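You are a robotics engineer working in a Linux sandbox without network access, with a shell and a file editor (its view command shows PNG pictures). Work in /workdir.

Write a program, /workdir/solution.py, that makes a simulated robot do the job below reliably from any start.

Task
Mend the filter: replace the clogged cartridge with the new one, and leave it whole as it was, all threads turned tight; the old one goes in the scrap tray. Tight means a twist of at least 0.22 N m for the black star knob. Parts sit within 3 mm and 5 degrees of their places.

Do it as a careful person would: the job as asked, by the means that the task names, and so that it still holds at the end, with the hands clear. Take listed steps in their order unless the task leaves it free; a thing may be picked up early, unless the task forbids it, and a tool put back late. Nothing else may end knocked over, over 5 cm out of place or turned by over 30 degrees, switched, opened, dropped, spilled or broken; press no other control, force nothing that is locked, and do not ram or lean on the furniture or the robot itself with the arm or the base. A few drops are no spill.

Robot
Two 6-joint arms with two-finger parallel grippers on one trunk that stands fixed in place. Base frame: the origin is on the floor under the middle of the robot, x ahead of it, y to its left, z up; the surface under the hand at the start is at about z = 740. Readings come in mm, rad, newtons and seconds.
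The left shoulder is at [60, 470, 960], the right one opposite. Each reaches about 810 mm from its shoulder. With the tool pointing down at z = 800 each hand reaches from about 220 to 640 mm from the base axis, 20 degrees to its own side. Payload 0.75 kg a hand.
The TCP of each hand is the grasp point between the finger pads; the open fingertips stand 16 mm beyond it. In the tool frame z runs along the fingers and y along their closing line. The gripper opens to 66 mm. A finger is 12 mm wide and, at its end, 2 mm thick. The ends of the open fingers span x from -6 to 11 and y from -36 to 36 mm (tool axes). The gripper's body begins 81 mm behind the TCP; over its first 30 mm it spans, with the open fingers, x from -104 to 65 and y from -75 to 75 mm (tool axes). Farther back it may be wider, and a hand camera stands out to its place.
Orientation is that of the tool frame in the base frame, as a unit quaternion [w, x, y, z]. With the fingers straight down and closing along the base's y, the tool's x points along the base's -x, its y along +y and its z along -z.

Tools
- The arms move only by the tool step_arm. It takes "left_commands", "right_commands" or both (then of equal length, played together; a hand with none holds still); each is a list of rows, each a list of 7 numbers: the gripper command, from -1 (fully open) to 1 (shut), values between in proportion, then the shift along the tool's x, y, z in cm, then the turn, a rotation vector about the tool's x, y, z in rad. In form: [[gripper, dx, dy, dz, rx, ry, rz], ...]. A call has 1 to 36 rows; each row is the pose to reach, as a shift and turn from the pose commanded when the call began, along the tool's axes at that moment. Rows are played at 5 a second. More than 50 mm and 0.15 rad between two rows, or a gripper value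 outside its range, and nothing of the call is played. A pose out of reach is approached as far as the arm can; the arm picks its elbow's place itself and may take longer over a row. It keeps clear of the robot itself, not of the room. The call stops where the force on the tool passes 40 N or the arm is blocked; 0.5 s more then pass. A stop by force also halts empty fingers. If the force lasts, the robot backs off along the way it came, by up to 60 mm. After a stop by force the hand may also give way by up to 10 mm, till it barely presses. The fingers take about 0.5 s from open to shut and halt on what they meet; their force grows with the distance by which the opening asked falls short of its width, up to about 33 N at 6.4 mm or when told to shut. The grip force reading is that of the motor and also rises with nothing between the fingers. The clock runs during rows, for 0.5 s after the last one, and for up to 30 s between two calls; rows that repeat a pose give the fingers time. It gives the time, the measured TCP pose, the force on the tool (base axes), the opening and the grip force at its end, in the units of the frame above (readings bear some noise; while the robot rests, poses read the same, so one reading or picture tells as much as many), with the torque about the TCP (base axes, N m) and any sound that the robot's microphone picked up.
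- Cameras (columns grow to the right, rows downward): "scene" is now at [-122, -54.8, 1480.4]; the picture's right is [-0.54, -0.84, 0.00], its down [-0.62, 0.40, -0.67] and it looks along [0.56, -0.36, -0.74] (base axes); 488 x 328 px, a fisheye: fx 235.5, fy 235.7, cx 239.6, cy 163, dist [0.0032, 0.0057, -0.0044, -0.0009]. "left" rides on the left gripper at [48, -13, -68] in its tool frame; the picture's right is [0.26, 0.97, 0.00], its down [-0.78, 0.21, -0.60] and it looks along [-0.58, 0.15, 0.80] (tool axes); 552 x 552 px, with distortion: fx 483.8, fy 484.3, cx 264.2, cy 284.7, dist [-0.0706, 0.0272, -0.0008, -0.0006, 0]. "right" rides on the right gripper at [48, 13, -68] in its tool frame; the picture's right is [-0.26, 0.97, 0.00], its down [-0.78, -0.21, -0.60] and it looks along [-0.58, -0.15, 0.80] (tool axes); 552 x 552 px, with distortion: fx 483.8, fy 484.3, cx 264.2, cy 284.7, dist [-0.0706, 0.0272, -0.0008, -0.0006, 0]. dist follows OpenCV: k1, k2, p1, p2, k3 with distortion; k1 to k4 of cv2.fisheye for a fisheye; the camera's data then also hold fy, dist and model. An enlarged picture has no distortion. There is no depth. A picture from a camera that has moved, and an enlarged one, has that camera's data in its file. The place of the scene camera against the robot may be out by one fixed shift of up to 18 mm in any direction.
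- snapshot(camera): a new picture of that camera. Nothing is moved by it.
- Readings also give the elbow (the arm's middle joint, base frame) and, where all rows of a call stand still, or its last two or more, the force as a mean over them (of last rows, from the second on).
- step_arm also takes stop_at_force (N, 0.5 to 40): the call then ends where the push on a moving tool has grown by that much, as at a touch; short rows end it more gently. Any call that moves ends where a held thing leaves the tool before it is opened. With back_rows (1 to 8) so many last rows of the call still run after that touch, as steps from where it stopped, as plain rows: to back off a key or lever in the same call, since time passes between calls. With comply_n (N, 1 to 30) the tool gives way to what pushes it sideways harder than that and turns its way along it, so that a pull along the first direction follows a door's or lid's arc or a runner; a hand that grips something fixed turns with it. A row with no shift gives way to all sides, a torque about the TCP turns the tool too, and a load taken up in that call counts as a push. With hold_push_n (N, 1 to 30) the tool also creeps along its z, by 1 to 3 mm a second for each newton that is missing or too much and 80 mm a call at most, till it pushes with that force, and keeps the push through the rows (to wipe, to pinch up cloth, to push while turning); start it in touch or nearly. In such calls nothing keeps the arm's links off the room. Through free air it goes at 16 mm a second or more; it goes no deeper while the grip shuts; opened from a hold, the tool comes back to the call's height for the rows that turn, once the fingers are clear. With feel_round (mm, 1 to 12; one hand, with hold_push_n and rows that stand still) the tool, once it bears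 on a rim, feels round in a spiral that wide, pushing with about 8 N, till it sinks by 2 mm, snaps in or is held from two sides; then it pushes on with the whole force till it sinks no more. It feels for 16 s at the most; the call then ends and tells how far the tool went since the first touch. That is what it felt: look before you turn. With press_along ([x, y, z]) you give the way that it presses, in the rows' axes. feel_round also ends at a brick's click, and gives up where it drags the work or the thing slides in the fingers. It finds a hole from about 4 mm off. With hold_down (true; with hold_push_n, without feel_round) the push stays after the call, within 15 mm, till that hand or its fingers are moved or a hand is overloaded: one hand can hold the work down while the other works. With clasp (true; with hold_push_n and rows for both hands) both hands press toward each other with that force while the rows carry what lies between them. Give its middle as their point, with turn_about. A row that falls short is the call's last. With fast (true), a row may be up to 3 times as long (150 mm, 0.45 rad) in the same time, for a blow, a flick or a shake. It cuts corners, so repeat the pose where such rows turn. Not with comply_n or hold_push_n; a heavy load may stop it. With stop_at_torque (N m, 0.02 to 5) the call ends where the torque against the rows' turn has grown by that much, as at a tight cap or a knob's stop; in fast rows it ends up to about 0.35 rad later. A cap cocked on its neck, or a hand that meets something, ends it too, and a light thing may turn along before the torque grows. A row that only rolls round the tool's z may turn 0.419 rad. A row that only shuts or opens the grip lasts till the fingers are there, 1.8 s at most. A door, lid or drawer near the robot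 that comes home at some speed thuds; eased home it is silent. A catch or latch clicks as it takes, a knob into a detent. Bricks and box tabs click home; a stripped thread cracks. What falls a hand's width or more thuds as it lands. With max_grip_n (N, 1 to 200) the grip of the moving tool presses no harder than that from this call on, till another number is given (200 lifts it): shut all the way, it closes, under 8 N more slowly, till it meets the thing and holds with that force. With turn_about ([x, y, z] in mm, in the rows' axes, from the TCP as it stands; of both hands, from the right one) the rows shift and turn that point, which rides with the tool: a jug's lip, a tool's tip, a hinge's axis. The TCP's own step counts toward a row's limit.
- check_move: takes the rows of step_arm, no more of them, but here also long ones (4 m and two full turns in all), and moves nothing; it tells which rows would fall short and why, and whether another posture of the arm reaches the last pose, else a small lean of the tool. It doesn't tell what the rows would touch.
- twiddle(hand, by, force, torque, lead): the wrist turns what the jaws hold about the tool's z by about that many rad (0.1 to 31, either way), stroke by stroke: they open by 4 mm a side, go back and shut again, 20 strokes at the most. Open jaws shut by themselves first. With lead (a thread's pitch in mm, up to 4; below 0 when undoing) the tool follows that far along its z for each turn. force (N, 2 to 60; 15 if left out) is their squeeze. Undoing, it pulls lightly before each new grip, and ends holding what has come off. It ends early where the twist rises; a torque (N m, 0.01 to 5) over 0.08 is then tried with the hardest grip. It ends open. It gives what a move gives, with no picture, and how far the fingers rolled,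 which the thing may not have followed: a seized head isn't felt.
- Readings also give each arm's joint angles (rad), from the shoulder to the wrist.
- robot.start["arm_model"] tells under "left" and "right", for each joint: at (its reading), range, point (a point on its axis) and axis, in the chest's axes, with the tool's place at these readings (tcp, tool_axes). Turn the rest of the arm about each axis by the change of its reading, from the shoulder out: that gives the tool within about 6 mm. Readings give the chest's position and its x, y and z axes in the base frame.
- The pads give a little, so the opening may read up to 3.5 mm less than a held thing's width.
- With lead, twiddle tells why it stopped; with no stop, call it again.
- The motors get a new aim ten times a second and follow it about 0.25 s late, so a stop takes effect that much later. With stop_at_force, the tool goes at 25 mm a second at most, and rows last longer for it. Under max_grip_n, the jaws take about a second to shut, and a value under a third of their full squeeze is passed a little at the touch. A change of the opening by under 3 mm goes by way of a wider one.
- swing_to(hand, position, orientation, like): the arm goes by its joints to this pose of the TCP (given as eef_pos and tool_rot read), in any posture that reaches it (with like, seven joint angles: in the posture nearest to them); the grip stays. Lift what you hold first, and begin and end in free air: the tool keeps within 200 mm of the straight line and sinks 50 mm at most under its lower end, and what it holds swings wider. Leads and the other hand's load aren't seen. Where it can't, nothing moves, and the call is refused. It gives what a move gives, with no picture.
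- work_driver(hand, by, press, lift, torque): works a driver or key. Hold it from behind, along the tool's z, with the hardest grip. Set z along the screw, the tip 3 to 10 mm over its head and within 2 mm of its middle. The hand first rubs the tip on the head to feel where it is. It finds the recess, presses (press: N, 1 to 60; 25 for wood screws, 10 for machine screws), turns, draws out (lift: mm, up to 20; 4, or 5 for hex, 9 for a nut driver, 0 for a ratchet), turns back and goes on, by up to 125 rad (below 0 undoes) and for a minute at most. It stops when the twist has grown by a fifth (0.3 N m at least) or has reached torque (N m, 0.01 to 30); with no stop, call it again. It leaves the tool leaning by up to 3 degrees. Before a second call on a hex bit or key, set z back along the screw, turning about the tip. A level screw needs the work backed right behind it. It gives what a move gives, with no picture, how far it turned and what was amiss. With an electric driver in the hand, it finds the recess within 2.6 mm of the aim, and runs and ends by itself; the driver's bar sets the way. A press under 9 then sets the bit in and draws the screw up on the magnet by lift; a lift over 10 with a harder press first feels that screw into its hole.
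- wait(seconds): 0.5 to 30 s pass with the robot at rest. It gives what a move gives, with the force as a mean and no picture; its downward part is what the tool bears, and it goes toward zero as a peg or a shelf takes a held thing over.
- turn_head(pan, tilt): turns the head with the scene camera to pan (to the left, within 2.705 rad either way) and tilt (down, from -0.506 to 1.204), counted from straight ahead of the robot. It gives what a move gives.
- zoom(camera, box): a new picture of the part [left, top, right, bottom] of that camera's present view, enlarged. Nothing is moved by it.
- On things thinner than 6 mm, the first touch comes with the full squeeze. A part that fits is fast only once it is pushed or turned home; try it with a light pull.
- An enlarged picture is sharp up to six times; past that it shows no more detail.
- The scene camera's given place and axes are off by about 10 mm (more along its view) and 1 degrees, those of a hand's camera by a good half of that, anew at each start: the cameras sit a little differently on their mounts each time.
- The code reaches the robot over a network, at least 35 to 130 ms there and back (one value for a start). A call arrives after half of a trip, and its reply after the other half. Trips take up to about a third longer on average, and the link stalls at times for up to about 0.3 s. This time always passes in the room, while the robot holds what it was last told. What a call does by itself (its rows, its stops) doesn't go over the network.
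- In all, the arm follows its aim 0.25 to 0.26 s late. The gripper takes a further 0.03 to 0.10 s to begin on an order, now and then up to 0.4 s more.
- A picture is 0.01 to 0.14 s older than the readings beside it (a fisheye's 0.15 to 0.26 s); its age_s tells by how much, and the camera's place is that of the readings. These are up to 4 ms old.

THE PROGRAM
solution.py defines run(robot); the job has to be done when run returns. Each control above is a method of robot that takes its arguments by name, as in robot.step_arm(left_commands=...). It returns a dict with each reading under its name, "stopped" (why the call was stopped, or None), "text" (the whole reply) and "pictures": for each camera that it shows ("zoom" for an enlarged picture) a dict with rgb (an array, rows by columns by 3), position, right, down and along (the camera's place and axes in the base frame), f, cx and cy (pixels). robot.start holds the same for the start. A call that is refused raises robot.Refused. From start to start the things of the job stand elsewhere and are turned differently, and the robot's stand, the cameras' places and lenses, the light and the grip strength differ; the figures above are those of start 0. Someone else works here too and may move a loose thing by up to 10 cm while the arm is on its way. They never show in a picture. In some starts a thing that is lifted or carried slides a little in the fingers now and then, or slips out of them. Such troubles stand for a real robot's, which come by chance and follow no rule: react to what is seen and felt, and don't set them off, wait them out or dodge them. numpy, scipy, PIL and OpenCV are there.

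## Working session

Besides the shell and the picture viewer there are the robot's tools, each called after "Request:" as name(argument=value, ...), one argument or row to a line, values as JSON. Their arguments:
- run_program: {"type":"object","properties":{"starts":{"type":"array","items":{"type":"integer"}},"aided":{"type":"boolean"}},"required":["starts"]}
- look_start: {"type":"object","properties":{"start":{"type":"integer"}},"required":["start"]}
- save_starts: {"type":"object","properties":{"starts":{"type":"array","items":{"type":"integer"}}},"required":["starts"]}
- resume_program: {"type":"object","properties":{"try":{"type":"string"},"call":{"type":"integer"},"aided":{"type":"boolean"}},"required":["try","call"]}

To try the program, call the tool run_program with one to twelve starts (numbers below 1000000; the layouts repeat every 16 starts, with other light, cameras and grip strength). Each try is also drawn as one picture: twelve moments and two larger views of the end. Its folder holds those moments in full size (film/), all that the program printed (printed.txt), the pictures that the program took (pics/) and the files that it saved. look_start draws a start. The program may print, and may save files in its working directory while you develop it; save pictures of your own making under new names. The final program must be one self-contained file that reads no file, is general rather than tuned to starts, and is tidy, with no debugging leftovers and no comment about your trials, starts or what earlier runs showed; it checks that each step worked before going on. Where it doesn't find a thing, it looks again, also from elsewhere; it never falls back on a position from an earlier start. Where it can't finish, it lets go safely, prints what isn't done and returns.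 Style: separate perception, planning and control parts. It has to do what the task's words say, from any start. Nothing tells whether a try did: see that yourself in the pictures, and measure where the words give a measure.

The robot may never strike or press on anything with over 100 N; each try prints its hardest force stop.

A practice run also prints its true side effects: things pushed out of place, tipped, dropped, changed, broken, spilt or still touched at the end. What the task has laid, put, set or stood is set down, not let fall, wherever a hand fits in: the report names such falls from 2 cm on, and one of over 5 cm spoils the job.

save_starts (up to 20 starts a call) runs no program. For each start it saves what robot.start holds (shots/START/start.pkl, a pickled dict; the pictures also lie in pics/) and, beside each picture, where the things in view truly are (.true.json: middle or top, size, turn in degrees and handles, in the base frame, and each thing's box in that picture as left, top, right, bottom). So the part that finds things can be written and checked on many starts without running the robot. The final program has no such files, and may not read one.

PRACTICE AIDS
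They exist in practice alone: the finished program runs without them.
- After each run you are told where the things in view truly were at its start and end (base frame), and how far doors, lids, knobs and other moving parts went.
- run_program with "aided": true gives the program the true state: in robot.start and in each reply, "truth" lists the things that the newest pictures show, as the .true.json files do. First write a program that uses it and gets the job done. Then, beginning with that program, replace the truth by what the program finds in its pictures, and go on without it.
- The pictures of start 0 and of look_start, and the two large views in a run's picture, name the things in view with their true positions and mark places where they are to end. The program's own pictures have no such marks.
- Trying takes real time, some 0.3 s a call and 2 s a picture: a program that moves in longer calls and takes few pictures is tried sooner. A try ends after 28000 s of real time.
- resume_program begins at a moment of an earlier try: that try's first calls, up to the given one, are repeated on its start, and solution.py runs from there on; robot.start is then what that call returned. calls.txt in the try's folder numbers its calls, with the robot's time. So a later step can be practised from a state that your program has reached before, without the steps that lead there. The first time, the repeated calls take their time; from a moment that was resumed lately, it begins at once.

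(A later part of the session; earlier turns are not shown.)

View /workdir/tmp/a.png

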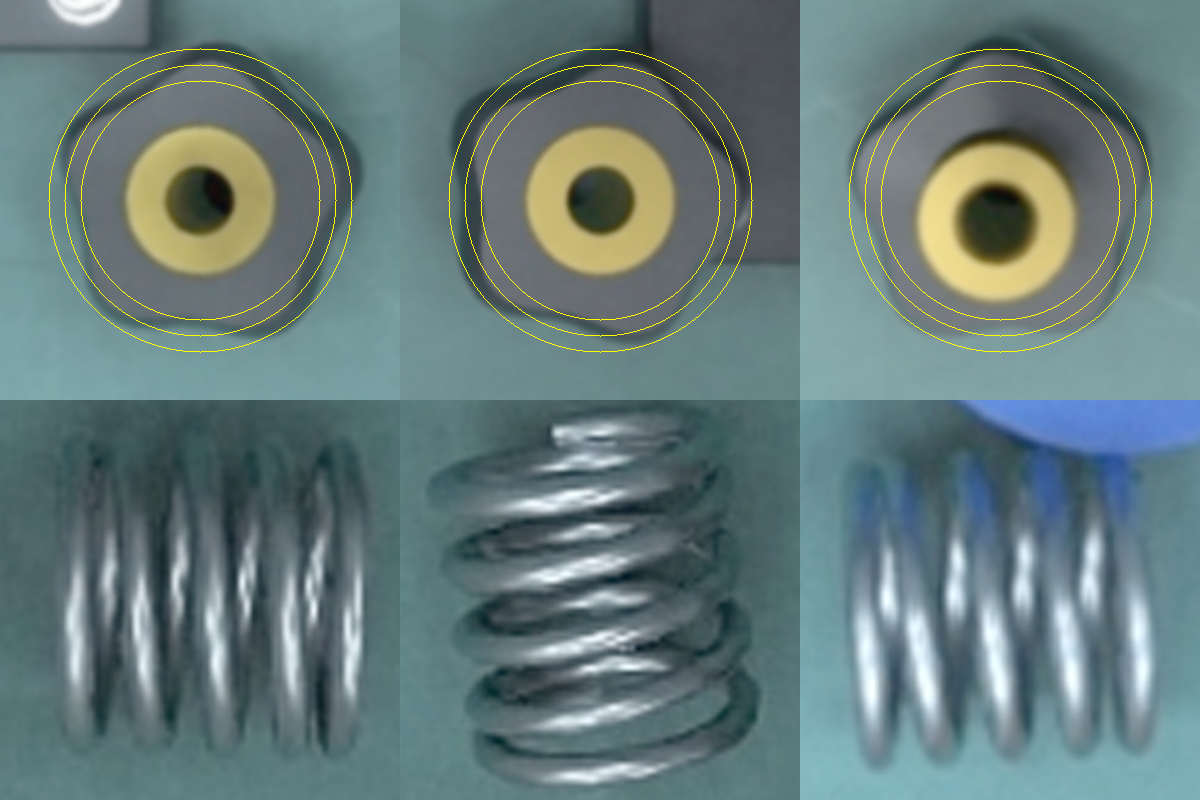

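```bash
cd /workdir && wc -l src/*.py && cat src/a_geom.py src/b_shapes.py
```

```text
  127 src/a_geom.py
  179 src/b_shapes.py
  274 src/c_vision.py
  123 src/d_finding.py
  214 src/e_plan.py
  314 src/f_arm.py
  432 src/g_job.py
 1663 total
"""Replace the cartridge of the rinse filter and close the filter again.

Lengths are in mm, angles in rad, and poses are 4 x 4 matrices in the base frame.
"""
from dataclasses import dataclass
from itertools import combinations

import cv2
import numpy as np
from numpy.linalg import inv, norm
from scipy.linalg import cho_factor, cho_solve
from scipy.spatial.transform import Rotation

# =====================================================================================
# Geometry
# =====================================================================================

DEG = np.pi / 180
UP = np.array([0.0, 0.0, 1.0])
TABLE = 740.0


def pose(position=(0, 0, 0), rotation=None):
    matrix = np.eye(4)
    matrix[:3, 3] = position
    if rotation is not None:
        matrix[:3, :3] = rotation
    return matrix


def turn(rotvec):
    return Rotation.from_rotvec(rotvec).as_matrix()


def rotvec_of(rotation):
    return Rotation.from_matrix(rotation).as_rotvec()


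def shift(x=0.0, y=0.0, z=0.0):
    return pose((x, y, z))


def spin(angle):
    return pose(rotation=turn(UP * angle))


def twist(vector):
    """Pose made of a shift and a rotation vector."""
    return pose(vector[:3], turn(vector[3:]))


def untwist(matrix):
    return np.r_[matrix[:3, 3], rotvec_of(matrix[:3, :3])]


def apply(matrix, points):
    return np.asarray(points) @ matrix[:3, :3].T + matrix[:3, 3]


def gap(goal, start):
    """Shift and turn, along the base's axes, that lead from start to goal."""
    return np.r_[goal[:3, 3] - start[:3, 3], rotvec_of(goal[:3, :3] @ start[:3, :3].T)]


def nudged(start, step):
    """Inverse of gap."""
    return pose(start[:3, 3] + step[:3], turn(step[3:]) @ start[:3, :3])


def between(start, goal, count):
    step = gap(goal, start)
    return [nudged(start, step * (i + 1) / count) for i in range(count)]


def skew(v):
    return np.array([[0, -v[2], v[1]], [v[2], 0, -v[0]], [-v[1], v[0], 0]])


def adjoint(matrix):
    """Carries small twists from the frame of the pose to the frame that it is given in."""
    rotation = matrix[:3, :3]
    return np.block([[rotation, skew(matrix[:3, 3]) @ rotation], [np.zeros((3, 3)), rotation]])


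def spread(*sigmas):
    """Covariance of a twist from three shifts (mm) and three turns (degrees)."""
    return np.diag((np.array(sigmas, float) * [1, 1, 1, DEG, DEG, DEG]) ** 2)


def unit(vector):
    return vector / np.maximum(norm(vector, axis=-1, keepdims=True), 1e-9)


def wrap(angle, period=2 * np.pi):
    return (angle + period / 2) % period - period / 2


def heading(angle):
    return np.array([np.cos(angle), np.sin(angle), 0.0])


def yaw_of(matrix):
    return np.arctan2(matrix[1, 0] - matrix[0, 1], matrix[0, 0] + matrix[1, 1])


def tilt_of(matrix):
    return np.arccos(np.clip(matrix[2, 2], -1, 1))


def standing(position, yaw=0.0, z=TABLE):
    """Pose of an upright thing."""
    return shift(position[0], position[1], z) @ spin(yaw)


def hand_pose(position, yaw, pitch=0.0):
    """Fingers down, the camera facing along yaw; with pitch the fingers point ahead."""
    return pose(position, turn(UP * yaw) @ turn([0, np.pi - pitch, 0]))


def facing(hand):
    """The yaw of hand_pose."""
    return np.arctan2(-hand[0, 1], hand[1, 1])


def pitch_of(hand):
    return np.arctan2(hand[:3, 2] @ heading(facing(hand)), -hand[2, 2])


# =====================================================================================
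# Perception: models of the parts
# =====================================================================================


def line(start, end, count):
    """A curve is an array of rows: a point and its tangent."""
    start, end = np.array(start, float), np.array(end, float)
    points = start + (np.arange(count)[:, None] + 0.5) / count * (end - start)
    return np.c_[points, np.tile(unit(end - start), (count, 1))]


def ring(radius, z, count, x=0.0, y=0.0):
    angle = np.arange(count) * 2 * np.pi / count
    cos, sin, one = np.cos(angle), np.sin(angle), np.ones(count)
    return np.c_[x + radius * cos, y + radius * sin, z * one, -sin, cos, 0 * one]


def frame(half_x, half_y, z, rounding=0.0):
    """The straight sides of a rectangle."""
    corners = np.array([(-half_x, -half_y, z), (half_x, -half_y, z), (half_x, half_y, z), (-half_x, half_y, z)])
    return np.vstack([line(a + rounding * unit(b - a), b - rounding * unit(b - a), int(norm(b - a) / 5))
                      for a, b in zip(corners, np.roll(corners, -1, 0))])


class Shape:
    """The edges that a thing shows, and the boxes and upright drums that hide what lies behind it.

    A box is (low corner, high corner); a drum is (x, y, radius, bottom, top, number of points
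    on each of its side outlines). With wire, the curves are not edges but bright wires that thick.
    """

    def __init__(self, curves=(), boxes=(), drums=(), wire=0.0):
        self.wire = wire
        self.curves = np.vstack([np.zeros((0, 6)), *curves])
        self.boxes = np.reshape(boxes, (-1, 2, 3)).astype(float)
        self.drums = np.reshape(drums, (-1, 6)).astype(float)

    def __add__(self, other):
        return Shape([self.curves, other.curves], np.r_[self.boxes, other.boxes], np.r_[self.drums, other.drums])

    def at(self, x=0.0, y=0.0, z=0.0):
        return Shape([self.curves + [x, y, z, 0, 0, 0]], self.boxes + [x, y, z], self.drums + [x, y, 0, z, z, 0])

    def bulk(self):
        """The same solids without any edges."""
        return Shape((), self.boxes, self.drums * [1, 1, 1, 1, 1, 0])

    def outline(self, eye):
        curves = [self.curves]
        for x, y, radius, bottom, top, count in self.drums[self.drums[:, 5] > 0]:
            towards = np.arctan2(eye[1] - y, eye[0] - x)
            aside = np.arccos(min(radius / max(np.hypot(eye[0] - x, eye[1] - y), 1e-6), 1.0))
            for side in (-1, 1):
                foot = [x, y, 0] + radius * heading(towards + side * aside)
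                curves.append(line(*[foot + UP * (bottom + 1), foot + UP * (top - 1)][::side], int(count)))
        return np.vstack(curves)

    def hulls(self):
        """For each solid, points whose convex hull it is."""
        corners = np.mgrid[:2, :2, :2].reshape(3, -1).T
        return ([low + corners * (high - low) for low, high in self.boxes]
                + [np.r_[ring(radius, bottom, 16, x, y), ring(radius, top, 16, x, y)][:, :3]
                   for x, y, radius, bottom, top, _ in self.drums])

    def distance(self, points):
        """How far each point lies outside the solids."""
        beyond = [np.maximum(low - points, points - high) for low, high in self.boxes]
        beyond += [np.stack([norm(points[..., :2] - (x, y), axis=-1) - radius, bottom - points[..., 2],
                             points[..., 2] - top], -1) for x, y, radius, bottom, top, _ in self.drums]
        return np.min([norm(np.maximum(b, 0), axis=-1) + np.minimum(b.max(-1), 0) for b in beyond], 0)

    def hides(self, points, eye, slack=0.4):
        rays = points - eye
        rays[np.abs(rays) < 1e-9] = 1e-9
        spans = []
        for low, high in self.boxes:
            a, b = (low + slack - eye) / rays, (high - slack - eye) / rays
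            spans.append((np.minimum(a, b).max(1), np.maximum(a, b).min(1)))
        for x, y, radius, bottom, top, _ in self.drums:
            offset = eye[:2] - (x, y)
            square, middle = (rays[:, :2] ** 2).sum(1), -rays[:, :2] @ offset
            half = np.sqrt(np.maximum(middle ** 2 - square * (offset @ offset - (radius - slack) ** 2), 0))
            a, b = (bottom + slack - eye[2]) / rays[:, 2], (top - slack - eye[2]) / rays[:, 2]
            spans.append((np.maximum((middle - half) / square, np.minimum(a, b)),
                          np.minimum((middle + half) / square, np.maximum(a, b))))
        hidden = np.zeros(len(points), bool)
        for enter, leave in spans:
            hidden |= (enter < leave) & (enter < 1) & (leave > 0)
        return hidden


# Each thing's frame lies in the middle of its foot, and its long side runs along its y.
STUD_Y = 58.0
HOUSING = Shape(
    [frame(54.6, 84.9, 7.2), frame(54.6, 84.9, 0.0), frame(39.2, 73.0, 69.8), frame(39.2, 73.0, 59.8),
     *(ring(5.3, 8.1, 8, x, y) for x in (-46.1, 46.1) for y in (-76.2, 76.2)),
     ring(31.2, 70.0, 30), *(ring(3.0, 96.0, 8, 0, y) for y in (-STUD_Y, STUD_Y))],
    [((-54.6, -84.9, 0), (54.6, 84.9, 7.2)), ((-39.2, -73, 59.8), (39.2, 73, 69.8)), ((-14, -78, 26), (14, 78, 54))],
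    [(0, 0, 37.1, 8, 59, 6), *((0, y, 3.8, 71, 95, 4) for y in (-STUD_Y, STUD_Y))])
HOOD = Shape(
    [frame(35.3, 70.3, 8.0), ring(31.5, 8.0, 30), ring(10.0, 86.0, 20),
     *(ring(4.5, 8.0, 10, 0, y) for y in (-STUD_Y, STUD_Y))],
    [((-35.3, -70.3, 0), (35.3, 70.3, 8))],
    [(0, 0, 31.5, 9, 57, 10), (0, 0, 22.0, 56, 64, 0), (0, 0, 11.8, 66, 85, 5)])
KNOB = Shape([ring(9.2, 23.2, 24), ring(4.1, 23.2, 12)], (), [(0, 0, 20.0, 9, 23, 0), (0, 0, 9.0, 0, 9, 0)])
SPRING = Shape([ring(9.8, 20.8, 48), ring(9.8, 1.2, 64)], (), [(0, 0, 10.0, 0, 21, 0)], wire=2.0)
PLATE = Shape([ring(19.0, 12.0, 36), ring(19.0, 8.0, 36), ring(6.4, 28.0, 14)], (),
              [(0, 0, 19.0, 8, 12, 0), (0, 0, 7.5, 12, 27, 4), (0, 0, 7.5, 0, 8, 0)])
CARTRIDGE = Shape([ring(24.7, 84.7, 48), ring(25.0, 81.0, 30), ring(9.9, 85.0, 20), ring(25.0, 0.3, 40)], (),
                  [(0, 0, 24.9, 0.2, 4, 0), (0, 0, 23.6, 4, 81, 14), (0, 0, 24.9, 80.9, 84.8, 0)])
TRAY = Shape([frame(55.0, 75.0, 30.0, 15), frame(52.0, 72.0, 30.0, 15)], [((-55, -75, 0), (55, 75, 29.9))])
KNOB_TIGHT = 78.0
CLOSED_FILTER = HOUSING + HOOD.at(z=70) + KNOB.at(0, STUD_Y, KNOB_TIGHT) + KNOB.at(0, -STUD_Y, KNOB_TIGHT)
TRAY_FLOOR = 4.0
# The leaflet's frame lies in the middle of its front foot; it leans back along x.
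LEAFLET = Shape((), [((0.36 * z, -225, 0), (193 - 0.36 * z, 225, z + 27)) for z in range(0, 265, 27)])
ROBOT_PLATE = Shape((), [((-100, -600, TABLE), (195, 600, 828))])


@dataclass(eq=False)
class Thing:
    """Something on the table; doubt tells how well its place is known."""
    name: str
    shape: Shape
    pose: np.ndarray = None
    doubt: float = 0.0


@dataclass(eq=False)
class Part(Thing):
    """A part of the filter. Heights count from the part's foot, except entry and seat."""
    radius: float = 0.0      # of its footprint
    height: float = 0.0
    grip: float = 0.0        # height of the grasp point
    width: float = 0.0       # the opening while it is held
    opening: float = 0.0     # the opening with which it is approached
    weight: float = 0.0
    entry: float = 0.0       # height over the table at which its foot meets the guide on the way in
    seat: float = 0.0        # height over the table at which its foot then comes to rest
    play: float = 0.0        # how far off the middle the guide still catches it
    aside: float = 0.0       # its place along the filter
    is_round: bool = True


def filter_parts():
    cartridge = dict(radius=25, height=85, grip=78, width=48, opening=66, weight=1, entry=56, seat=16, play=3.5)
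    knob = dict(radius=20, height=23, grip=25, width=36.5, opening=50, weight=0.3, entry=96, seat=85.5, play=2.2)
    return {
        "old": Part("clogged cartridge", CARTRIDGE, **cartridge),
        "new": Part("new cartridge", CARTRIDGE, **cartridge),
        "plate": Part("pressure plate", PLATE, radius=19, height=28, grip=32, width=13.5, opening=32, weight=0.1,
                      entry=101, seat=93, play=3.2),
        "spring": Part("spring", SPRING, radius=12, height=22, grip=22.5, width=21.4, opening=38, weight=0.1,
                       entry=121, seat=105, play=2.5),
        "hood": Part("hood", HOOD, radius=79, height=86, grip=84, width=23.2, opening=42, weight=3,
                     entry=96, seat=70, play=1.5, is_round=False),
        "left knob": Part("left knob", KNOB, aside=STUD_Y, **knob),
        "right knob": Part("right knob", KNOB, aside=-STUD_Y, **knob),
    }


def finger_outline(width):
    """Edges of both fingers in the tool frame, as the hand's camera sees them."""
    curves = []
    for side in (-1, 1):
        corners = np.array([(13.8, 13.45, -10), (8.7, 1.86, 16), (8.7, 0, 16), (-1.1, -0.1, 16), (-17.9, 4.6, -30)])
        a, b, c, d, e = (corners + [0, width / 2, 0]) * [1, side, 1]
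        curves += [line(*ends[::side], count) for ends, count in (((a, b), 20), ((c, d), 8), ((d, e), 25))]
    return np.vstack(curves)


def finger_hull(width, side):
    """Points whose convex hull holds one finger."""
    corners = np.array([(8.7, 0, 16), (8.7, 1.9, 16), (-1.1, 0, 16), (-1.1, 1.9, 16), (19, 25, -35), (19, 45, -40),
                        (19, 3, -35), (-21.5, 5.5, -40), (-21.5, 40, -40)])
    return (corners + [0, width / 2, 0]) * [1, side, 1]
```

```bash
cd /workdir && cat src/c_vision.py
```

```text
# =====================================================================================
# Perception: pictures, and fitting models to them
# =====================================================================================


class Picture:
    """One camera picture with its lens; camera is the camera's pose as well as it is known."""

    def __init__(self, data):
        self.rgb = data["rgb"]
        self.size = np.array(self.rgb.shape[1::-1])
        self.focal = np.array([data["f"], data.get("fy", data["f"])], float)
        self.centre = np.array([data["cx"], data["cy"]], float)
        self.lens = np.array(data.get("dist", np.zeros(5)), float)
        self.fisheye = data.get("model") == "fisheye"
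        self.camera = pose(data["position"], turn(rotvec_of(np.c_[data["right"], data["down"], data["along"]])))
        self.tones = cv2.GaussianBlur(np.sqrt(self.rgb.astype(np.float32) / 255 + 0.004), (0, 0), 0.8)
        self.covered = np.zeros(self.rgb.shape[:2], bool)
        self._nearness, self._blurred = None, {}

    def project(self, points):
        """Pixels of points that are given in the camera's frame."""
        k = self.lens
        if self.fisheye:
            angle = np.arctan2(norm(points[..., :2], axis=-1), points[..., 2])[..., None]
            flat = unit(points[..., :2]) * angle * np.polyval([*k[::-1], 1], angle ** 2)
        else:
            flat = np.clip(points[..., :2] / np.maximum(points[..., 2:], 1e-3), -20, 20)
            r2 = np.minimum((flat ** 2).sum(-1, keepdims=True), 1.5)
            skewed = np.array([k[3], k[2]])
            flat = flat * (1 + k[0] * r2 + k[1] * r2 ** 2 + 2 * (flat @ skewed)[..., None]) + r2 * skewed
        return flat * self.focal + self.centre

    def pixels_of(self, points):
        return self.project(apply(inv(self.camera), points))

    def rays(self, pixels):
        """Directions, in the base frame, in which the pixels look."""
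        matrix = np.array([[self.focal[0], 0, self.centre[0]], [0, self.focal[1], self.centre[1]], [0, 0, 1]])
        undistort = cv2.fisheye.undistortPoints if self.fisheye else cv2.undistortPoints
        flat = undistort(np.array(pixels, float).reshape(-1, 1, 2), matrix, self.lens)[:, 0]
        return unit(np.c_[flat, np.ones(len(flat))]) @ self.camera[:3, :3].T

    def on_level(self, pixels, z):
        """Where the rays of the pixels meet the level z."""
        rays = self.rays(pixels)
        return self.camera[:3, 3] + rays * ((z - self.camera[2, 3]) / rays[:, 2])[:, None]

    def shows(self, pixels, border=4):
        inside = ((pixels > border) & (pixels < self.size - 1 - border)).all(-1)
        column, row = np.moveaxis(np.clip(pixels, 0, self.size - 1).astype(int), -1, 0)
        return inside & ~self.covered[row, column]

    def sample(self, pixels, image=None):
        return cv2.remap(self.tones if image is None else image, pixels.astype(np.float32), None,
                         cv2.INTER_LINEAR, borderMode=cv2.BORDER_REPLICATE)

    def cover_fingers(self, mount, width):
        mask = np.zeros(self.rgb.shape[:2], np.uint8)
        for side in (-1, 1):
            hull = apply(inv(mount), finger_hull(width, side))
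            hull = hull[hull[:, 2] > 3]
            flat = hull[:, :2] / hull[:, 2:] * self.focal + self.centre
            cv2.fillConvexPoly(mask, cv2.convexHull(flat.astype(np.int32)), 1)
        self.covered = cv2.dilate(mask, np.ones((13, 13), np.uint8)) > 0

    def silhouettes(self, things, margin):
        """The pixels that the things take up, with a margin in mm."""
        mask = np.zeros(self.rgb.shape[:2], np.uint8)
        for thing in things:
            for hull in thing.shape.hulls():
                points = apply(inv(self.camera) @ thing.pose, hull + margin * np.sign(hull - hull.mean(0)) * 0.8)
                if points[:, 2].max() > 20:
                    points[:, 2] = np.maximum(points[:, 2], 20)
                    cv2.fillConvexPoly(mask, cv2.convexHull(self.project(points).round().astype(np.int32)), 1)
        return mask > 0

    def trace(self, curves, placed):
        """Pixels and normals of curves whose frame has the pose `placed` in the camera's frame."""
        pixels = self.project(apply(placed, curves[:, :3]))
        along = unit(self.project(apply(placed, curves[:, :3] + 0.1 * curves[:, 3:])) - pixels)
        return pixels, np.c_[along[:, 1], -along[:, 0]]

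    def seek_edges(self, pixels, normals, reach, rising=False):
        """Offset along each normal to the likeliest edge, and whether there is one."""
        steps = np.arange(-reach - 1, reach + 1.01, 0.5)
        spots = pixels[:, None] + normals[:, None] * steps[:, None]
        along = (normals[:, ::-1] * [-1, 1])[:, None]
        profile = sum(self.sample(spots + along * aside) for aside in (-1.5, 0, 1.5)) / 3
        slope = profile[:, 2:] - profile[:, :-2]
        strength = norm(slope, axis=2)
        if rising:
            strength *= slope.sum(2) > 0
        before, here, after = strength[:, :-2], strength[:, 1:-1], strength[:, 2:]
        steps = steps[2:-2]
        merit = np.minimum(here, 0.06) ** 0.7 * (1 + here) * np.exp(-(steps / reach) ** 2)
        merit *= (here >= before) & (here > after)
        best = np.arange(len(pixels)), merit.argmax(1)
        bend = np.minimum(before[best] - 2 * here[best] + after[best], -1e-9)
        offsets = steps[best[1]] + 0.25 * np.clip((before[best] - after[best]) / bend, -1, 1)
        return offsets, (merit[best] > 0) & (here[best] > 0.012)

    def seek_wire(self, pixels, normals, reach, width):
        """Offset along each normal to the middle of a bright line that wide, and whether there is one."""
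        steps = np.arange(-reach, reach + 0.01, 0.25)
        spots = pixels[:, None] + normals[:, None] * steps[:, None]
        strength = self.ridge(spots, normals[:, None], width)
        best = (strength * np.exp(-0.5 * (steps / reach) ** 2)).argmax(1)
        return steps[best], strength[np.arange(len(pixels)), best] > 0.02

    def ridge(self, pixels, normals, width):
        """How much brighter the picture is at the pixels than on both sides of a line that wide."""
        blur = max(round(width / 2.5) / 2, 0.5)
        if blur not in self._blurred:
            self._blurred[blur] = cv2.GaussianBlur(self.tones.mean(2), (0, 0), blur)
        left, middle, right = (self.sample(pixels + side * width * normals, self._blurred[blur])
                               for side in (-0.6, 0, 0.6))
        return middle - 0.7 * np.maximum(left, right) - 0.3 * np.minimum(left, right)

    def nearness(self):
        """For twelve directions, how near each pixel is to an edge; clutter counts for less."""
        if self._nearness is None:
            dx, dy = (cv2.Sobel(self.tones, cv2.CV_32F, *order) * 500 for order in ((1, 0), (0, 1)))
            channel = (dx ** 2 + dy ** 2).argmax(2)[..., None]
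            dx, dy = (np.take_along_axis(d, channel, 2)[..., 0] for d in (dx, dy))
            edges = cv2.Canny(dx.astype(np.int16), dy.astype(np.int16), 35, 60, L2gradient=True) > 0
            edges &= ~self.covered
            direction = np.arctan2(dy, dx)
            maps = []
            for angle in np.arange(12) * np.pi / 12:
                apart = ~(edges & (np.abs(np.cos(direction - angle)) > 0.97))
                distance = np.minimum(cv2.distanceTransform(apart.astype(np.uint8), cv2.DIST_L2, 3), 30)
                near = np.exp(-distance ** 2 / 18)
                maps.append(np.pad(near - 0.6 * cv2.blur(near, (41, 41)), 1))
            self._nearness = np.array(maps)
        return self._nearness

    def match(self, pixels, normals, shifts):
        """How well the outline lies on edges at each of the shifts."""
        direction = np.round(np.arctan2(normals[:, 1], normals[:, 0]) * 12 / np.pi).astype(int) % 12
        spots = np.clip(np.round(pixels + shifts[:, None]).astype(int) + 1, 0, self.size + 1)
        return self.nearness()[direction, spots[..., 1], spots[..., 0]].mean(1)


class Fit:
    """A shape's pose in the camera's frame, with what speaks for it."""

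    def __init__(self, placed, share=0.0, count=0, information=None, surprise=0.0):
        self.placed = placed
        self.share = share
        self.count = count
        self.information = np.zeros((6, 6)) if information is None else information
        self.surprise = surprise

    def merit(self):
        return self.share * min(self.count / 30, 1) - 0.004 * self.surprise


def visible_edges(picture, shape, placed, others):
    """Edges of the shape that the picture should show; others are (shape, pose in the camera's frame)."""
    eye = inv(placed)[:3, 3]
    curves = shape.outline(eye)
    pixels, normals = picture.trace(curves, placed)
    seen = picture.shows(pixels) & ~shape.hides(curves[:, :3], eye)
    for other, where in others:
        seen &= ~other.hides(apply(inv(where) @ placed, curves[:, :3]), inv(where)[:3, 3], slack=-0.8)
    return curves[seen], pixels[seen], normals[seen]


def pixel_rates(picture, curves, placed):
    """Change of each pixel with each part of a twist of the shape: (points, 2, 6)."""
    pixels = picture.project(apply(placed, curves[:, :3]))
    return np.stack([(picture.project(apply(placed @ twist(step), curves[:, :3])) - pixels) / step.sum()
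                     for step in np.diag([0.01] * 3 + [1e-4] * 3)], axis=2)


def wire_width(picture, shape, placed):
    return shape.wire * picture.focal[0] / apply(placed, shape.curves[:, :3].mean(0))[2]


def refine(picture, shape, placed, expected, doubt, others=(), reaches=(8, 6, 4, 3, 2)):
    """Draw the shape onto the nearest edges; doubt is the covariance of its expected pose."""
    prior = inv(doubt)
    fit = Fit(placed)
    for reach in reaches:
        curves, pixels, normals = visible_edges(picture, shape, placed, others)
        if len(curves) < 8:
            return Fit(placed)
        if shape.wire:
            offsets, found = picture.seek_wire(pixels, normals, reach, wire_width(picture, shape, placed))
        else:
            offsets, found = picture.seek_edges(pixels, normals, reach)
        rates = np.einsum("nij,ni->nj", pixel_rates(picture, curves, placed), normals)
        away = untwist(inv(expected) @ placed)
        step = np.zeros(6)
        for scale in np.maximum([reach / 2, reach / 4, 0, 0], 0.6):
            weights = found / (1 + ((offsets - rates @ step) / scale) ** 2)
            information = rates.T @ (weights[:, None] * rates)
            step = np.linalg.solve(information + prior, rates.T @ (weights * offsets) - prior @ away)
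        placed = placed @ twist(step)
        share = np.mean(found & (np.abs(offsets - rates @ step) < 0.9 + 0.3 * shape.wire))
        fit = Fit(placed, share, len(curves), information, (away + step) @ prior @ (away + step))
    return fit


def search(picture, shape, expected, doubt, others=(), tries=4):
    """Find the shape within about three sigmas of its expected pose."""
    curves, pixels, normals = visible_edges(picture, shape, expected, others)
    if len(curves) < 8:
        return Fit(expected)
    # The twists that shift the outline in the picture are tried on a grid, the others at random.
    rates = pixel_rates(picture, curves, expected)
    mean_rate = rates.mean(0)
    wander = mean_rate @ doubt @ mean_rate.T + 1e-3 * np.eye(2)
    gain = doubt @ mean_rate.T @ inv(wander)
    rest = doubt - gain @ mean_rate @ doubt
    half = np.minimum(3.3 * np.sqrt(np.diag(wander)), 180) // 3 * 3
    shifts = np.mgrid[-half[0]:half[0] + 1:3, -half[1]:half[1] + 1:3].reshape(2, -1).T
    unlikely = 0.004 * np.einsum("ni,ij,nj->n", shifts, inv(wander), shifts)
    blur = np.sqrt(np.einsum("nij,jk,nik->n", rates, rest, rates).mean())
    draws = np.random.default_rng(0).multivariate_normal(np.zeros(6), rest, int(min(blur ** 2 / 2, 40)),
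                                                         check_valid="ignore")
    candidates = []
    for draw in [np.zeros(6), *draws]:
        pixels, normals = picture.trace(curves[::1 + len(curves) // 200], expected @ twist(draw))
        if shape.wire:
            ridge = picture.ridge(pixels + shifts[:, None], normals, wire_width(picture, shape, expected))
            scores = np.clip(ridge / 0.15, -1, 1).mean(1)
        else:
            scores = picture.match(pixels, normals, shifts)
        best = (scores - unlikely).argmax()
        candidates.append((scores[best] - unlikely[best], draw + gain @ shifts[best]))
    candidates.sort(key=lambda candidate: -candidate[0])
    starts = [expected] + [expected @ twist(step) for _, step in candidates[:tries]]
    return max((refine(picture, shape, start, expected, doubt, others) for start in starts), key=Fit.merit)


def find_mount(views, nominal):
    """The hand camera's pose in the tool frame, from (picture, opening) views of the dark fingers."""
    grid = np.mgrid[-13:13.1:1, -13:13.1:1, -24:24.1:3].reshape(3, -1).T
    contrast = np.zeros(len(grid))
    for picture, width in views:
        curves = finger_outline(width)[::3]
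        _, normals = picture.trace(curves, inv(nominal))
        pixels = picture.project(apply(inv(nominal), curves[:, :3]) - grid[:, None])
        rise = (picture.sample(pixels - 4 * normals) - picture.sample(pixels + 4 * normals)).mean(2)
        contrast += np.clip(rise, -0.12, 0.12).mean(1)
    expected = inv(nominal)
    placed = inv(nominal @ pose(grid[contrast.argmax()]))
    prior = inv(adjoint(nominal) @ spread(4, 4, 8, 0.4, 0.4, 0.4) @ adjoint(nominal).T)
    share = 0.0
    for reach in (12, 8, 5, 3, 2):
        rates, offsets = [], []
        total = 0
        for picture, width in views:
            curves = finger_outline(width)
            pixels, normals = picture.trace(curves, placed)
            offset, found = picture.seek_edges(pixels, -normals, reach, rising=True)
            shown = picture.shows(pixels)
            rates.append(np.einsum("nij,ni->nj", pixel_rates(picture, curves, placed), -normals)[found & shown])
            offsets.append(offset[found & shown])
            total += shown.sum()
        rates, offsets = np.vstack(rates), np.concatenate(offsets)
        away = untwist(inv(expected) @ placed)
        step = np.zeros(6)
        for scale in np.maximum([reach / 2, reach / 4, 0, 0], 0.5):
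            weights = 4 / (1 + ((offsets - rates @ step) / scale) ** 2)
            step = np.linalg.solve(rates.T @ (weights[:, None] * rates) + prior,
                                   rates.T @ (weights * offsets) - prior @ away)
        placed = placed @ twist(step)
        share = np.sum(np.abs(offsets - rates @ step) < 1) / total
    return inv(placed), share
```

```bash
cd /workdir && cat src/d_finding.py src/e_plan.py
```

```text
# =====================================================================================
# Perception: finding things on the table
# =====================================================================================

WORK_AREA = np.array([(150, -560, TABLE), (720, -560, TABLE), (720, 560, TABLE), (150, 560, TABLE)])


def colours(picture):
    """Brightness, and how much greener than red and than blue each pixel is."""
    red, green, blue = np.moveaxis(cv2.GaussianBlur(picture.tones, (0, 0), 0.8), 2, 0)
    total = red + green + blue
    return total, (green - red) / total, (green - blue) / total


def table_mask(picture):
    """The pixels that show the bare green table, and its brightness."""
    total, over_red, over_blue = colours(picture)
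    greenish = (over_red > 0.03) & (np.abs(over_blue) < 0.03) & (total > 0.9)
    if greenish.sum() < 500:
        return np.zeros_like(greenish), np.median(total)
    light, red, blue = (np.median(channel[greenish]) for channel in (total, over_red, over_blue))
    alike = np.hypot((over_red / red - 1) / 0.4, (over_blue - blue) / 0.016) < 1
    return alike & (total > 0.6 * light) & (total < 1.25 * light), light


def work_area(picture):
    return picture.silhouettes([Thing("table", Shape((), [WORK_AREA[[0, 2]]]), np.eye(4))], 0)


def blobs(mask, least):
    """The pixels of each patch of the mask, the largest patch first."""
    count, labels, stats, _ = cv2.connectedComponentsWithStats(mask.astype(np.uint8), connectivity=4)
    order = sorted(range(1, count), key=lambda label: -stats[label, cv2.CC_STAT_AREA])
    return [np.argwhere(labels == label)[:, ::-1].astype(float) for label in order
            if stats[label, cv2.CC_STAT_AREA] >= least]


def cleaned(mask, gaps=3):
    """The mask with its gaps closed and its specks removed."""
    closed = cv2.morphologyEx(mask.astype(np.uint8), cv2.MORPH_CLOSE, np.ones((gaps, gaps), np.uint8))
    return cv2.morphologyEx(closed, cv2.MORPH_OPEN, np.ones((3, 3), np.uint8)) > 0


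def sight(picture, shape, where, doubt, others=()):
    """Fit the shape near a pose in the base frame; gives its pose there and the fit."""
    view = inv(picture.camera)
    fit = search(picture, shape, view @ where, doubt, [(thing.shape, view @ thing.pose) for thing in others])
    return picture.camera @ fit.placed, fit


def find_filter(picture):
    """The closed filter's pose as the picture gives it, starting from the brass middles of its knobs."""
    _, over_red, over_blue = colours(picture)
    brass = (over_blue > 0.035) & (over_red > -0.08) & (over_red < 0.02) & work_area(picture)
    spots = [picture.on_level(blob.mean(0), TABLE + KNOB_TIGHT + 23)[0] for blob in blobs(brass, 4)[:12]]
    sightings = []
    for a, b in combinations(spots, 2):
        if abs(norm(a - b) - 2 * STUD_Y) < 14:
            guess = standing((a + b) / 2, wrap(np.arctan2(*(a - b)[1::-1]) - np.pi / 2, np.pi))
            sightings.append(sight(picture, CLOSED_FILTER, guess, spread(10, 6, 10, 1, 1, 3)))
    where, fit = max(sightings, key=lambda sighting: sighting[1].merit(), default=(None, Fit(None)))
    return where if fit.merit() > 0.45 else None


def find_tray(picture):
    _, over_red, _ = colours(picture)
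    for blob in blobs(cleaned(over_red < -0.06) & work_area(picture), 300)[:2]:
        middle, sides, angle = cv2.minAreaRect(picture.on_level(blob, TABLE + 20)[:, :2].astype(np.float32))
        if 120 < max(sides) < 200:
            yaw = wrap((angle + 90 * (sides[0] > sides[1])) * DEG, np.pi)
            return standing(middle, yaw)
    return None


def has_left(picture, tray):
    """Whether bare table shows where the tray should be, or the tray shows elsewhere."""
    red = cleaned(colours(picture)[1] < -0.06) & ~picture.silhouettes([tray], 14)
    bare = table_mask(picture)[0] & picture.silhouettes([tray], -14)
    return bare.sum() + sum(map(len, blobs(red & picture.silhouettes([tray], 60), 50))) > 0.03 * picture.silhouettes(
        [tray], 0).sum()


def find_leaflet(picture, others):
    """The leaflet's pose, from the line in which its paper meets the table."""
    table, light = table_mask(picture)
    paper = ~table & (colours(picture)[0] > 0.9 * light) & work_area(picture) & ~picture.silhouettes(others, 10)
    for blob in blobs(cleaned(paper, 7), 300)[:1]:
        lowest = np.array([(column, blob[blob[:, 0] == column, 1].max()) for column in np.unique(blob[:, 0])])
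        foot = picture.on_level(lowest, TABLE)
        normals = np.array([heading(yaw * DEG) for yaw in range(-45, 46)])
        levels = normals @ foot.T
        support = (np.abs(levels[:, :, None] - levels[:, None]) < 4).sum(2)
        best, point = np.unravel_index(support.argmax(), support.shape)
        line_pose = standing(foot[point], np.arctan2(normals[best, 1], normals[best, 0]))
        behind, along, _ = apply(inv(line_pose), picture.on_level(blob, TABLE)).T
        along = along[np.abs(behind) < 70]
        if np.ptp(along) > 200:
            return line_pose @ shift(y=(along.min() + along.max()) / 2)
    return None


def strays(picture, part, known):
    """Places of patches on the table that no known thing explains and that are about as large as the part."""
    unexplained = ~table_mask(picture)[0] & ~picture.covered & ~picture.silhouettes(known, 7) & work_area(picture)
    usual = 2 * part.radius * max(part.height, part.radius)
    places = []
    for blob in blobs(cleaned(unexplained), 12):
        place = picture.on_level(blob.mean(0), TABLE + part.height / 2)[0]
        scale = norm(place - picture.camera[:3, 3]) / picture.focal[0]
        size = len(blob) * scale ** 2 / usual
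        if 0.2 < size < 3.5 and np.ptp(blob, axis=0).max() * scale < 2 * np.hypot(2 * part.radius, part.height):
            places.append((abs(np.log(size / 1.2)), place))
    return [place for _, place in sorted(places, key=lambda entry: entry[0])]


def find_standing(picture, part, place, others):
    """The pose of the part if it stands on the table near the place."""
    yaws = [0.0] if part.is_round else yaw_of(part.pose) + np.arange(-90, 90, 22.5) * DEG
    doubt = spread(9, 9, 1.5, 0.7, 0.7, 0.1 if part.is_round else 8)
    sightings = [sight(picture, part.shape, standing(place, yaw), doubt, others) for yaw in yaws]
    where, fit = max(sightings, key=lambda sighting: sighting[1].merit())
    return standing(where[:2, 3], yaw_of(where)) if fit.merit() > 0.55 else None

# =====================================================================================
# Planning
# =====================================================================================

REACH = 591.0            # from the shoulder to the wrist
HAND_LENGTH = 200.0      # from the wrist to the TCP
HOVER = 45.0             # a hand looks at a part from this far over its grasp
OVER_LOOSE_THINGS = TABLE + 103
STROKE = 0.8             # the hood's dome leaves the fingers room to turn a knob this far
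FACINGS = np.arange(-180, 180, 7.5) * DEG
PITCHES = np.arange(0, 41, 5) * DEG


class Trouble(Exception):
    """A step could not be done."""


class Bench:
    """What is known of the things on the table."""

    def __init__(self):
        self.parts = filter_parts()
        self.housing = Thing("housing", HOUSING)
        self.tray = Thing("scrap tray", TRAY)
        self.leaflet = Thing("leaflet", LEAFLET)
        self.robot_plate = Thing("robot", ROBOT_PLATE, np.eye(4))
        self.overview = self.bare = None

    def things(self, *without):
        everything = [self.housing, self.tray, self.leaflet, self.robot_plate, *self.parts.values()]
        return [thing for thing in everything if thing.pose is not None and thing not in without]

    def seat_of(self, part):
        return self.housing.pose @ shift(0, part.aside, part.seat)

    def is_fitted(self, part):
        if part.pose is None:
            return False
        x, y, z = apply(inv(self.seat_of(part)), part.pose[:3, 3])
        return np.hypot(x, y) < 6 and -10 < z < 4

    def settled(self, part):
        """The part's pose, set on the table or the seat that it is known to rest on."""
        rise = TABLE + (part.seat if self.is_fitted(part) and not part.aside else 0) - part.pose[2, 3]
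        return shift(z=rise if abs(rise) < 3.5 else 0) @ part.pose

    def landmark(self):
        """The filter as one rigid thing, and the things that it stands for."""
        hood = self.parts["hood"]
        if self.is_fitted(hood):
            return Thing("filter", HOUSING + HOOD.at(z=hood.seat), self.housing.pose), (self.housing, hood)
        return self.housing, (self.housing,)

    def room(self, points, *without):
        """How far each point is from the things."""
        return np.min([thing.shape.distance(apply(inv(thing.pose), points)) for thing in self.things(*without)], 0)

    def is_bare(self, points):
        pixels = self.overview.pixels_of(points)
        column, row = np.moveaxis(np.clip(pixels, 0, self.overview.size - 1).astype(int), -1, 0)
        return self.overview.shows(pixels) & self.bare[row, column]


def hand_points(opening):
    """Points on the fingers, the gripper's body and the camera, in the tool frame."""
    points = [(x, side * (opening / 2 + y), 16 - back)
              for back in (0, 13, 26, 39, 52, 74, 97) for side in (-1, 1) for y in (0, 2 + 0.445 * back)
              for x in np.linspace(max(-2 - 0.365 * back, -25), min(9 + 0.2 * back, 23), 3)]
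    body = np.mgrid[-104:65:7j, -75:75:6j, -111:-81:2j].reshape(3, -1).T
    camera = np.mgrid[25:90:3j, -45:45:4j, -81:-50:2j].reshape(3, -1).T
    return np.vstack([points, body, camera])


def clearance(bench, hands, points, *without):
    """For each pose of the hand, the least distance of its points from the things and the table."""
    placed = np.array([apply(hand, points) for hand in hands])
    return np.minimum(bench.room(placed, *without), placed[..., 2] - TABLE).min(1)


def posture_costs(shoulder, hands):
    """How awkward each pose is for the arm; infinite where it is out of reach."""
    hands = np.array(hands)
    wrists = hands[:, :3, 3] - HAND_LENGTH * hands[:, :3, 2] - shoulder
    stretch = norm(wrists, axis=1)
    roll = np.abs(wrap(np.array([facing(hand) for hand in hands]) - np.arctan2(wrists[:, 1], wrists[:, 0])))
    costs = 0.5 * (np.maximum(stretch - 540, 0) / 50) ** 2 + 0.2 * roll ** 2
    return np.where((stretch > REACH) | (roll > 2.8) | (norm(wrists[:, :2], axis=1) < 150), np.inf, costs)


def least_pitch(arm, position, yaw):
    """The most upright pose with this place and facing that the arm reaches with ease."""
    hands = [hand_pose(position, yaw, pitch) for pitch in PITCHES]
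    return hands[np.argmin(posture_costs(arm.shoulder, hands) + 1.5 * PITCHES)]


def lift_over(bench, part, foot):
    """How far the hand has to rise from a grasp at this place to be free to leave."""
    clear = OVER_LOOSE_THINGS + 8
    if norm(foot[:2] - bench.housing.pose[:2, 3]) < 90:
        clear = max(clear, TABLE + part.entry + 15, TABLE + 145 * (not part.is_round))
    return max(clear - foot[2], HOVER)


def grasp_costs(bench, arm, part, foot, pitch, facings=FACINGS):
    """The cost of each facing for holding the part with its foot at this place."""
    hands = np.array([hand_pose(foot + UP * part.grip, yaw, pitch) for yaw in facings])
    costs = np.maximum(posture_costs(arm.shoulder, hands),
                       posture_costs(arm.shoulder, shift(z=lift_over(bench, part, foot)) @ hands))
    within = np.isfinite(costs)
    if within.any():
        room = clearance(bench, hands[within], hand_points(part.opening), part)
        costs[within] += np.where(room < 1.5, np.inf, np.maximum(14 - room, 0) / 6)
    return costs


@dataclass
class Hold:
    """How an arm takes a part; for a carry also where it brings it, and facing which way."""
    cost: float = np.inf
    arm: object = None
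    pitch: float = 0.0
    facing: float = 0.0
    target: np.ndarray = None
    last_facing: float = 0.0


def cheapest(holds):
    return min(holds, key=lambda hold: hold.cost, default=Hold())


def plan_turning(bench, arms, knob):
    """The hold with which a knob on its stud can be turned to both sides."""
    holds = []
    for arm in arms:
        for pitch in PITCHES[:7]:
            costs = np.max([grasp_costs(bench, arm, knob, knob.pose[:3, 3], pitch, FACINGS + end)
                            for end in (-STROKE / 2, 0, STROKE / 2)], 0)
            holds.append(Hold(costs.min() + 1.5 * (pitch > 0) + 3 * pitch, arm, pitch, FACINGS[costs.argmin()]))
    return cheapest(holds)


def plan_carry(bench, arms, part, targets):
    """The best way to bring the part to one of the (cost, pose) that targets(arm) offers."""
    holds = []
    for arm in [arm for arm in arms if arm.held is part] or arms:
        offers = targets(arm)
        for pitch in [pitch_of(arm.pose)] if arm.held is part else PITCHES:
            if cheapest(holds).cost < 2.5 * pitch:
                break
            if arm.held is part:
                facings, first = np.array([facing(arm.pose)]), np.zeros(1)
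            else:
                facings, first = FACINGS, grasp_costs(bench, arm, part, part.pose[:3, 3], pitch)
            for extra, target in offers if np.isfinite(first.min()) else ():
                if part.is_round:
                    last = grasp_costs(bench, arm, part, target[:3, 3], pitch)
                    cost, yaws = first.min() + last.min(), (facings[first.argmin()], FACINGS[last.argmin()])
                else:
                    # Seen from its long side, the hood shows both its holes.
                    ends = wrap(facings + yaw_of(target) - yaw_of(part.pose))
                    both = (first + grasp_costs(bench, arm, part, target[:3, 3], pitch, ends)
                            + 2.5 * wrap(facings - yaw_of(part.pose), np.pi) ** 2)
                    cost, yaws = both.min(), (facings[both.argmin()], ends[both.argmin()])
                holds.append(Hold(cost + extra + 2.5 * pitch, arm, pitch, yaws[0], target, yaws[1]))
    return cheapest(holds)


def spots_aside(bench, part, shoulders):
    """A few (cost, pose) on the bare table, clear of everything and handy for these shoulders."""
    grid = np.mgrid[260:560:20, -440:441:20, TABLE:TABLE + 1].reshape(3, -1).T
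    yaw = yaw_of(bench.housing.pose)
    outline = ring(part.radius, 0, 12)[:, :3] if part.is_round else apply(spin(yaw), frame(36, 71, 0)[::4, :3])
    room = bench.room(grid[:, None] + outline + UP * 5, part).min(1)
    bare = bench.is_bare(grid[:, None] + np.vstack([outline / 2, outline + 25 * unit(outline)])).mean(1)
    costs = norm(grid - part.pose[:3, 3], axis=1) / 140 + np.maximum(70 - room, 0) / 25
    for shoulder in shoulders:
        costs += np.maximum(norm((grid - shoulder)[:, :2], axis=1) - 440, 0) / 100
    costs[(room < 25) | (bare < 0.95)] = np.inf
    spots = []
    while len(spots) < 3 and np.isfinite(costs.min()):
        best = costs.argmin()
        spots.append((costs[best], standing(grid[best], yaw)))
        costs[norm(grid - grid[best], axis=1) < 50] = np.inf
    return spots


def plan_route(bench, arm, goal):
    """Poses that lead the hand up, across and down to the goal."""
    start, points = arm.pose, hand_points(max(arm.width, arm.opening))
    if arm.held:
        points = np.vstack([points, apply(arm.grip, np.vstack(arm.held.shape.hulls()))])
    outward = np.arctan2(*(bench.housing.pose[:3, 3] - arm.shoulder)[1::-1])
    swivel = wrap(facing(goal) - outward) - wrap(facing(start) - outward)
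    if norm(gap(goal, start)[:2]) < 25 and abs(swivel) < 0.3:
        level = max(start[2, 3], goal[2, 3])
        return [shift(z=level - end[2, 3]) @ end for end in (start, goal)] + [goal]
    routes = []
    for level in np.arange(OVER_LOOSE_THINGS, TABLE + 250, 8):
        up, over = (shift(z=max(level - apply(end, points)[:, 2].min(), 0)) @ end for end in (start, goal))
        middle = nudged(up, gap(over, up) / 2)
        if abs(swivel) > 2.5:
            middle[:3, :3] = turn(UP * swivel / 2) @ up[:3, :3]
        count = int(norm(gap(over, up)[:3]) / 30 + abs(swivel) / 0.4) + 1
        across = [up, *between(up, middle, count), *between(middle, over, count)]
        if not np.isfinite(posture_costs(arm.shoulder, [shift(z=-12) @ hand for hand in across]).max()) and routes:
            break
        routes.append((clearance(bench, across, points, arm.held).min(), [up, middle, over, goal]))
        if routes[-1][0] >= 16:
            break
    room, route = max(routes, key=lambda entry: entry[0])
    if room < 4:
        raise Trouble(f"there is no clear way for the {arm.name} hand")
    return route
```

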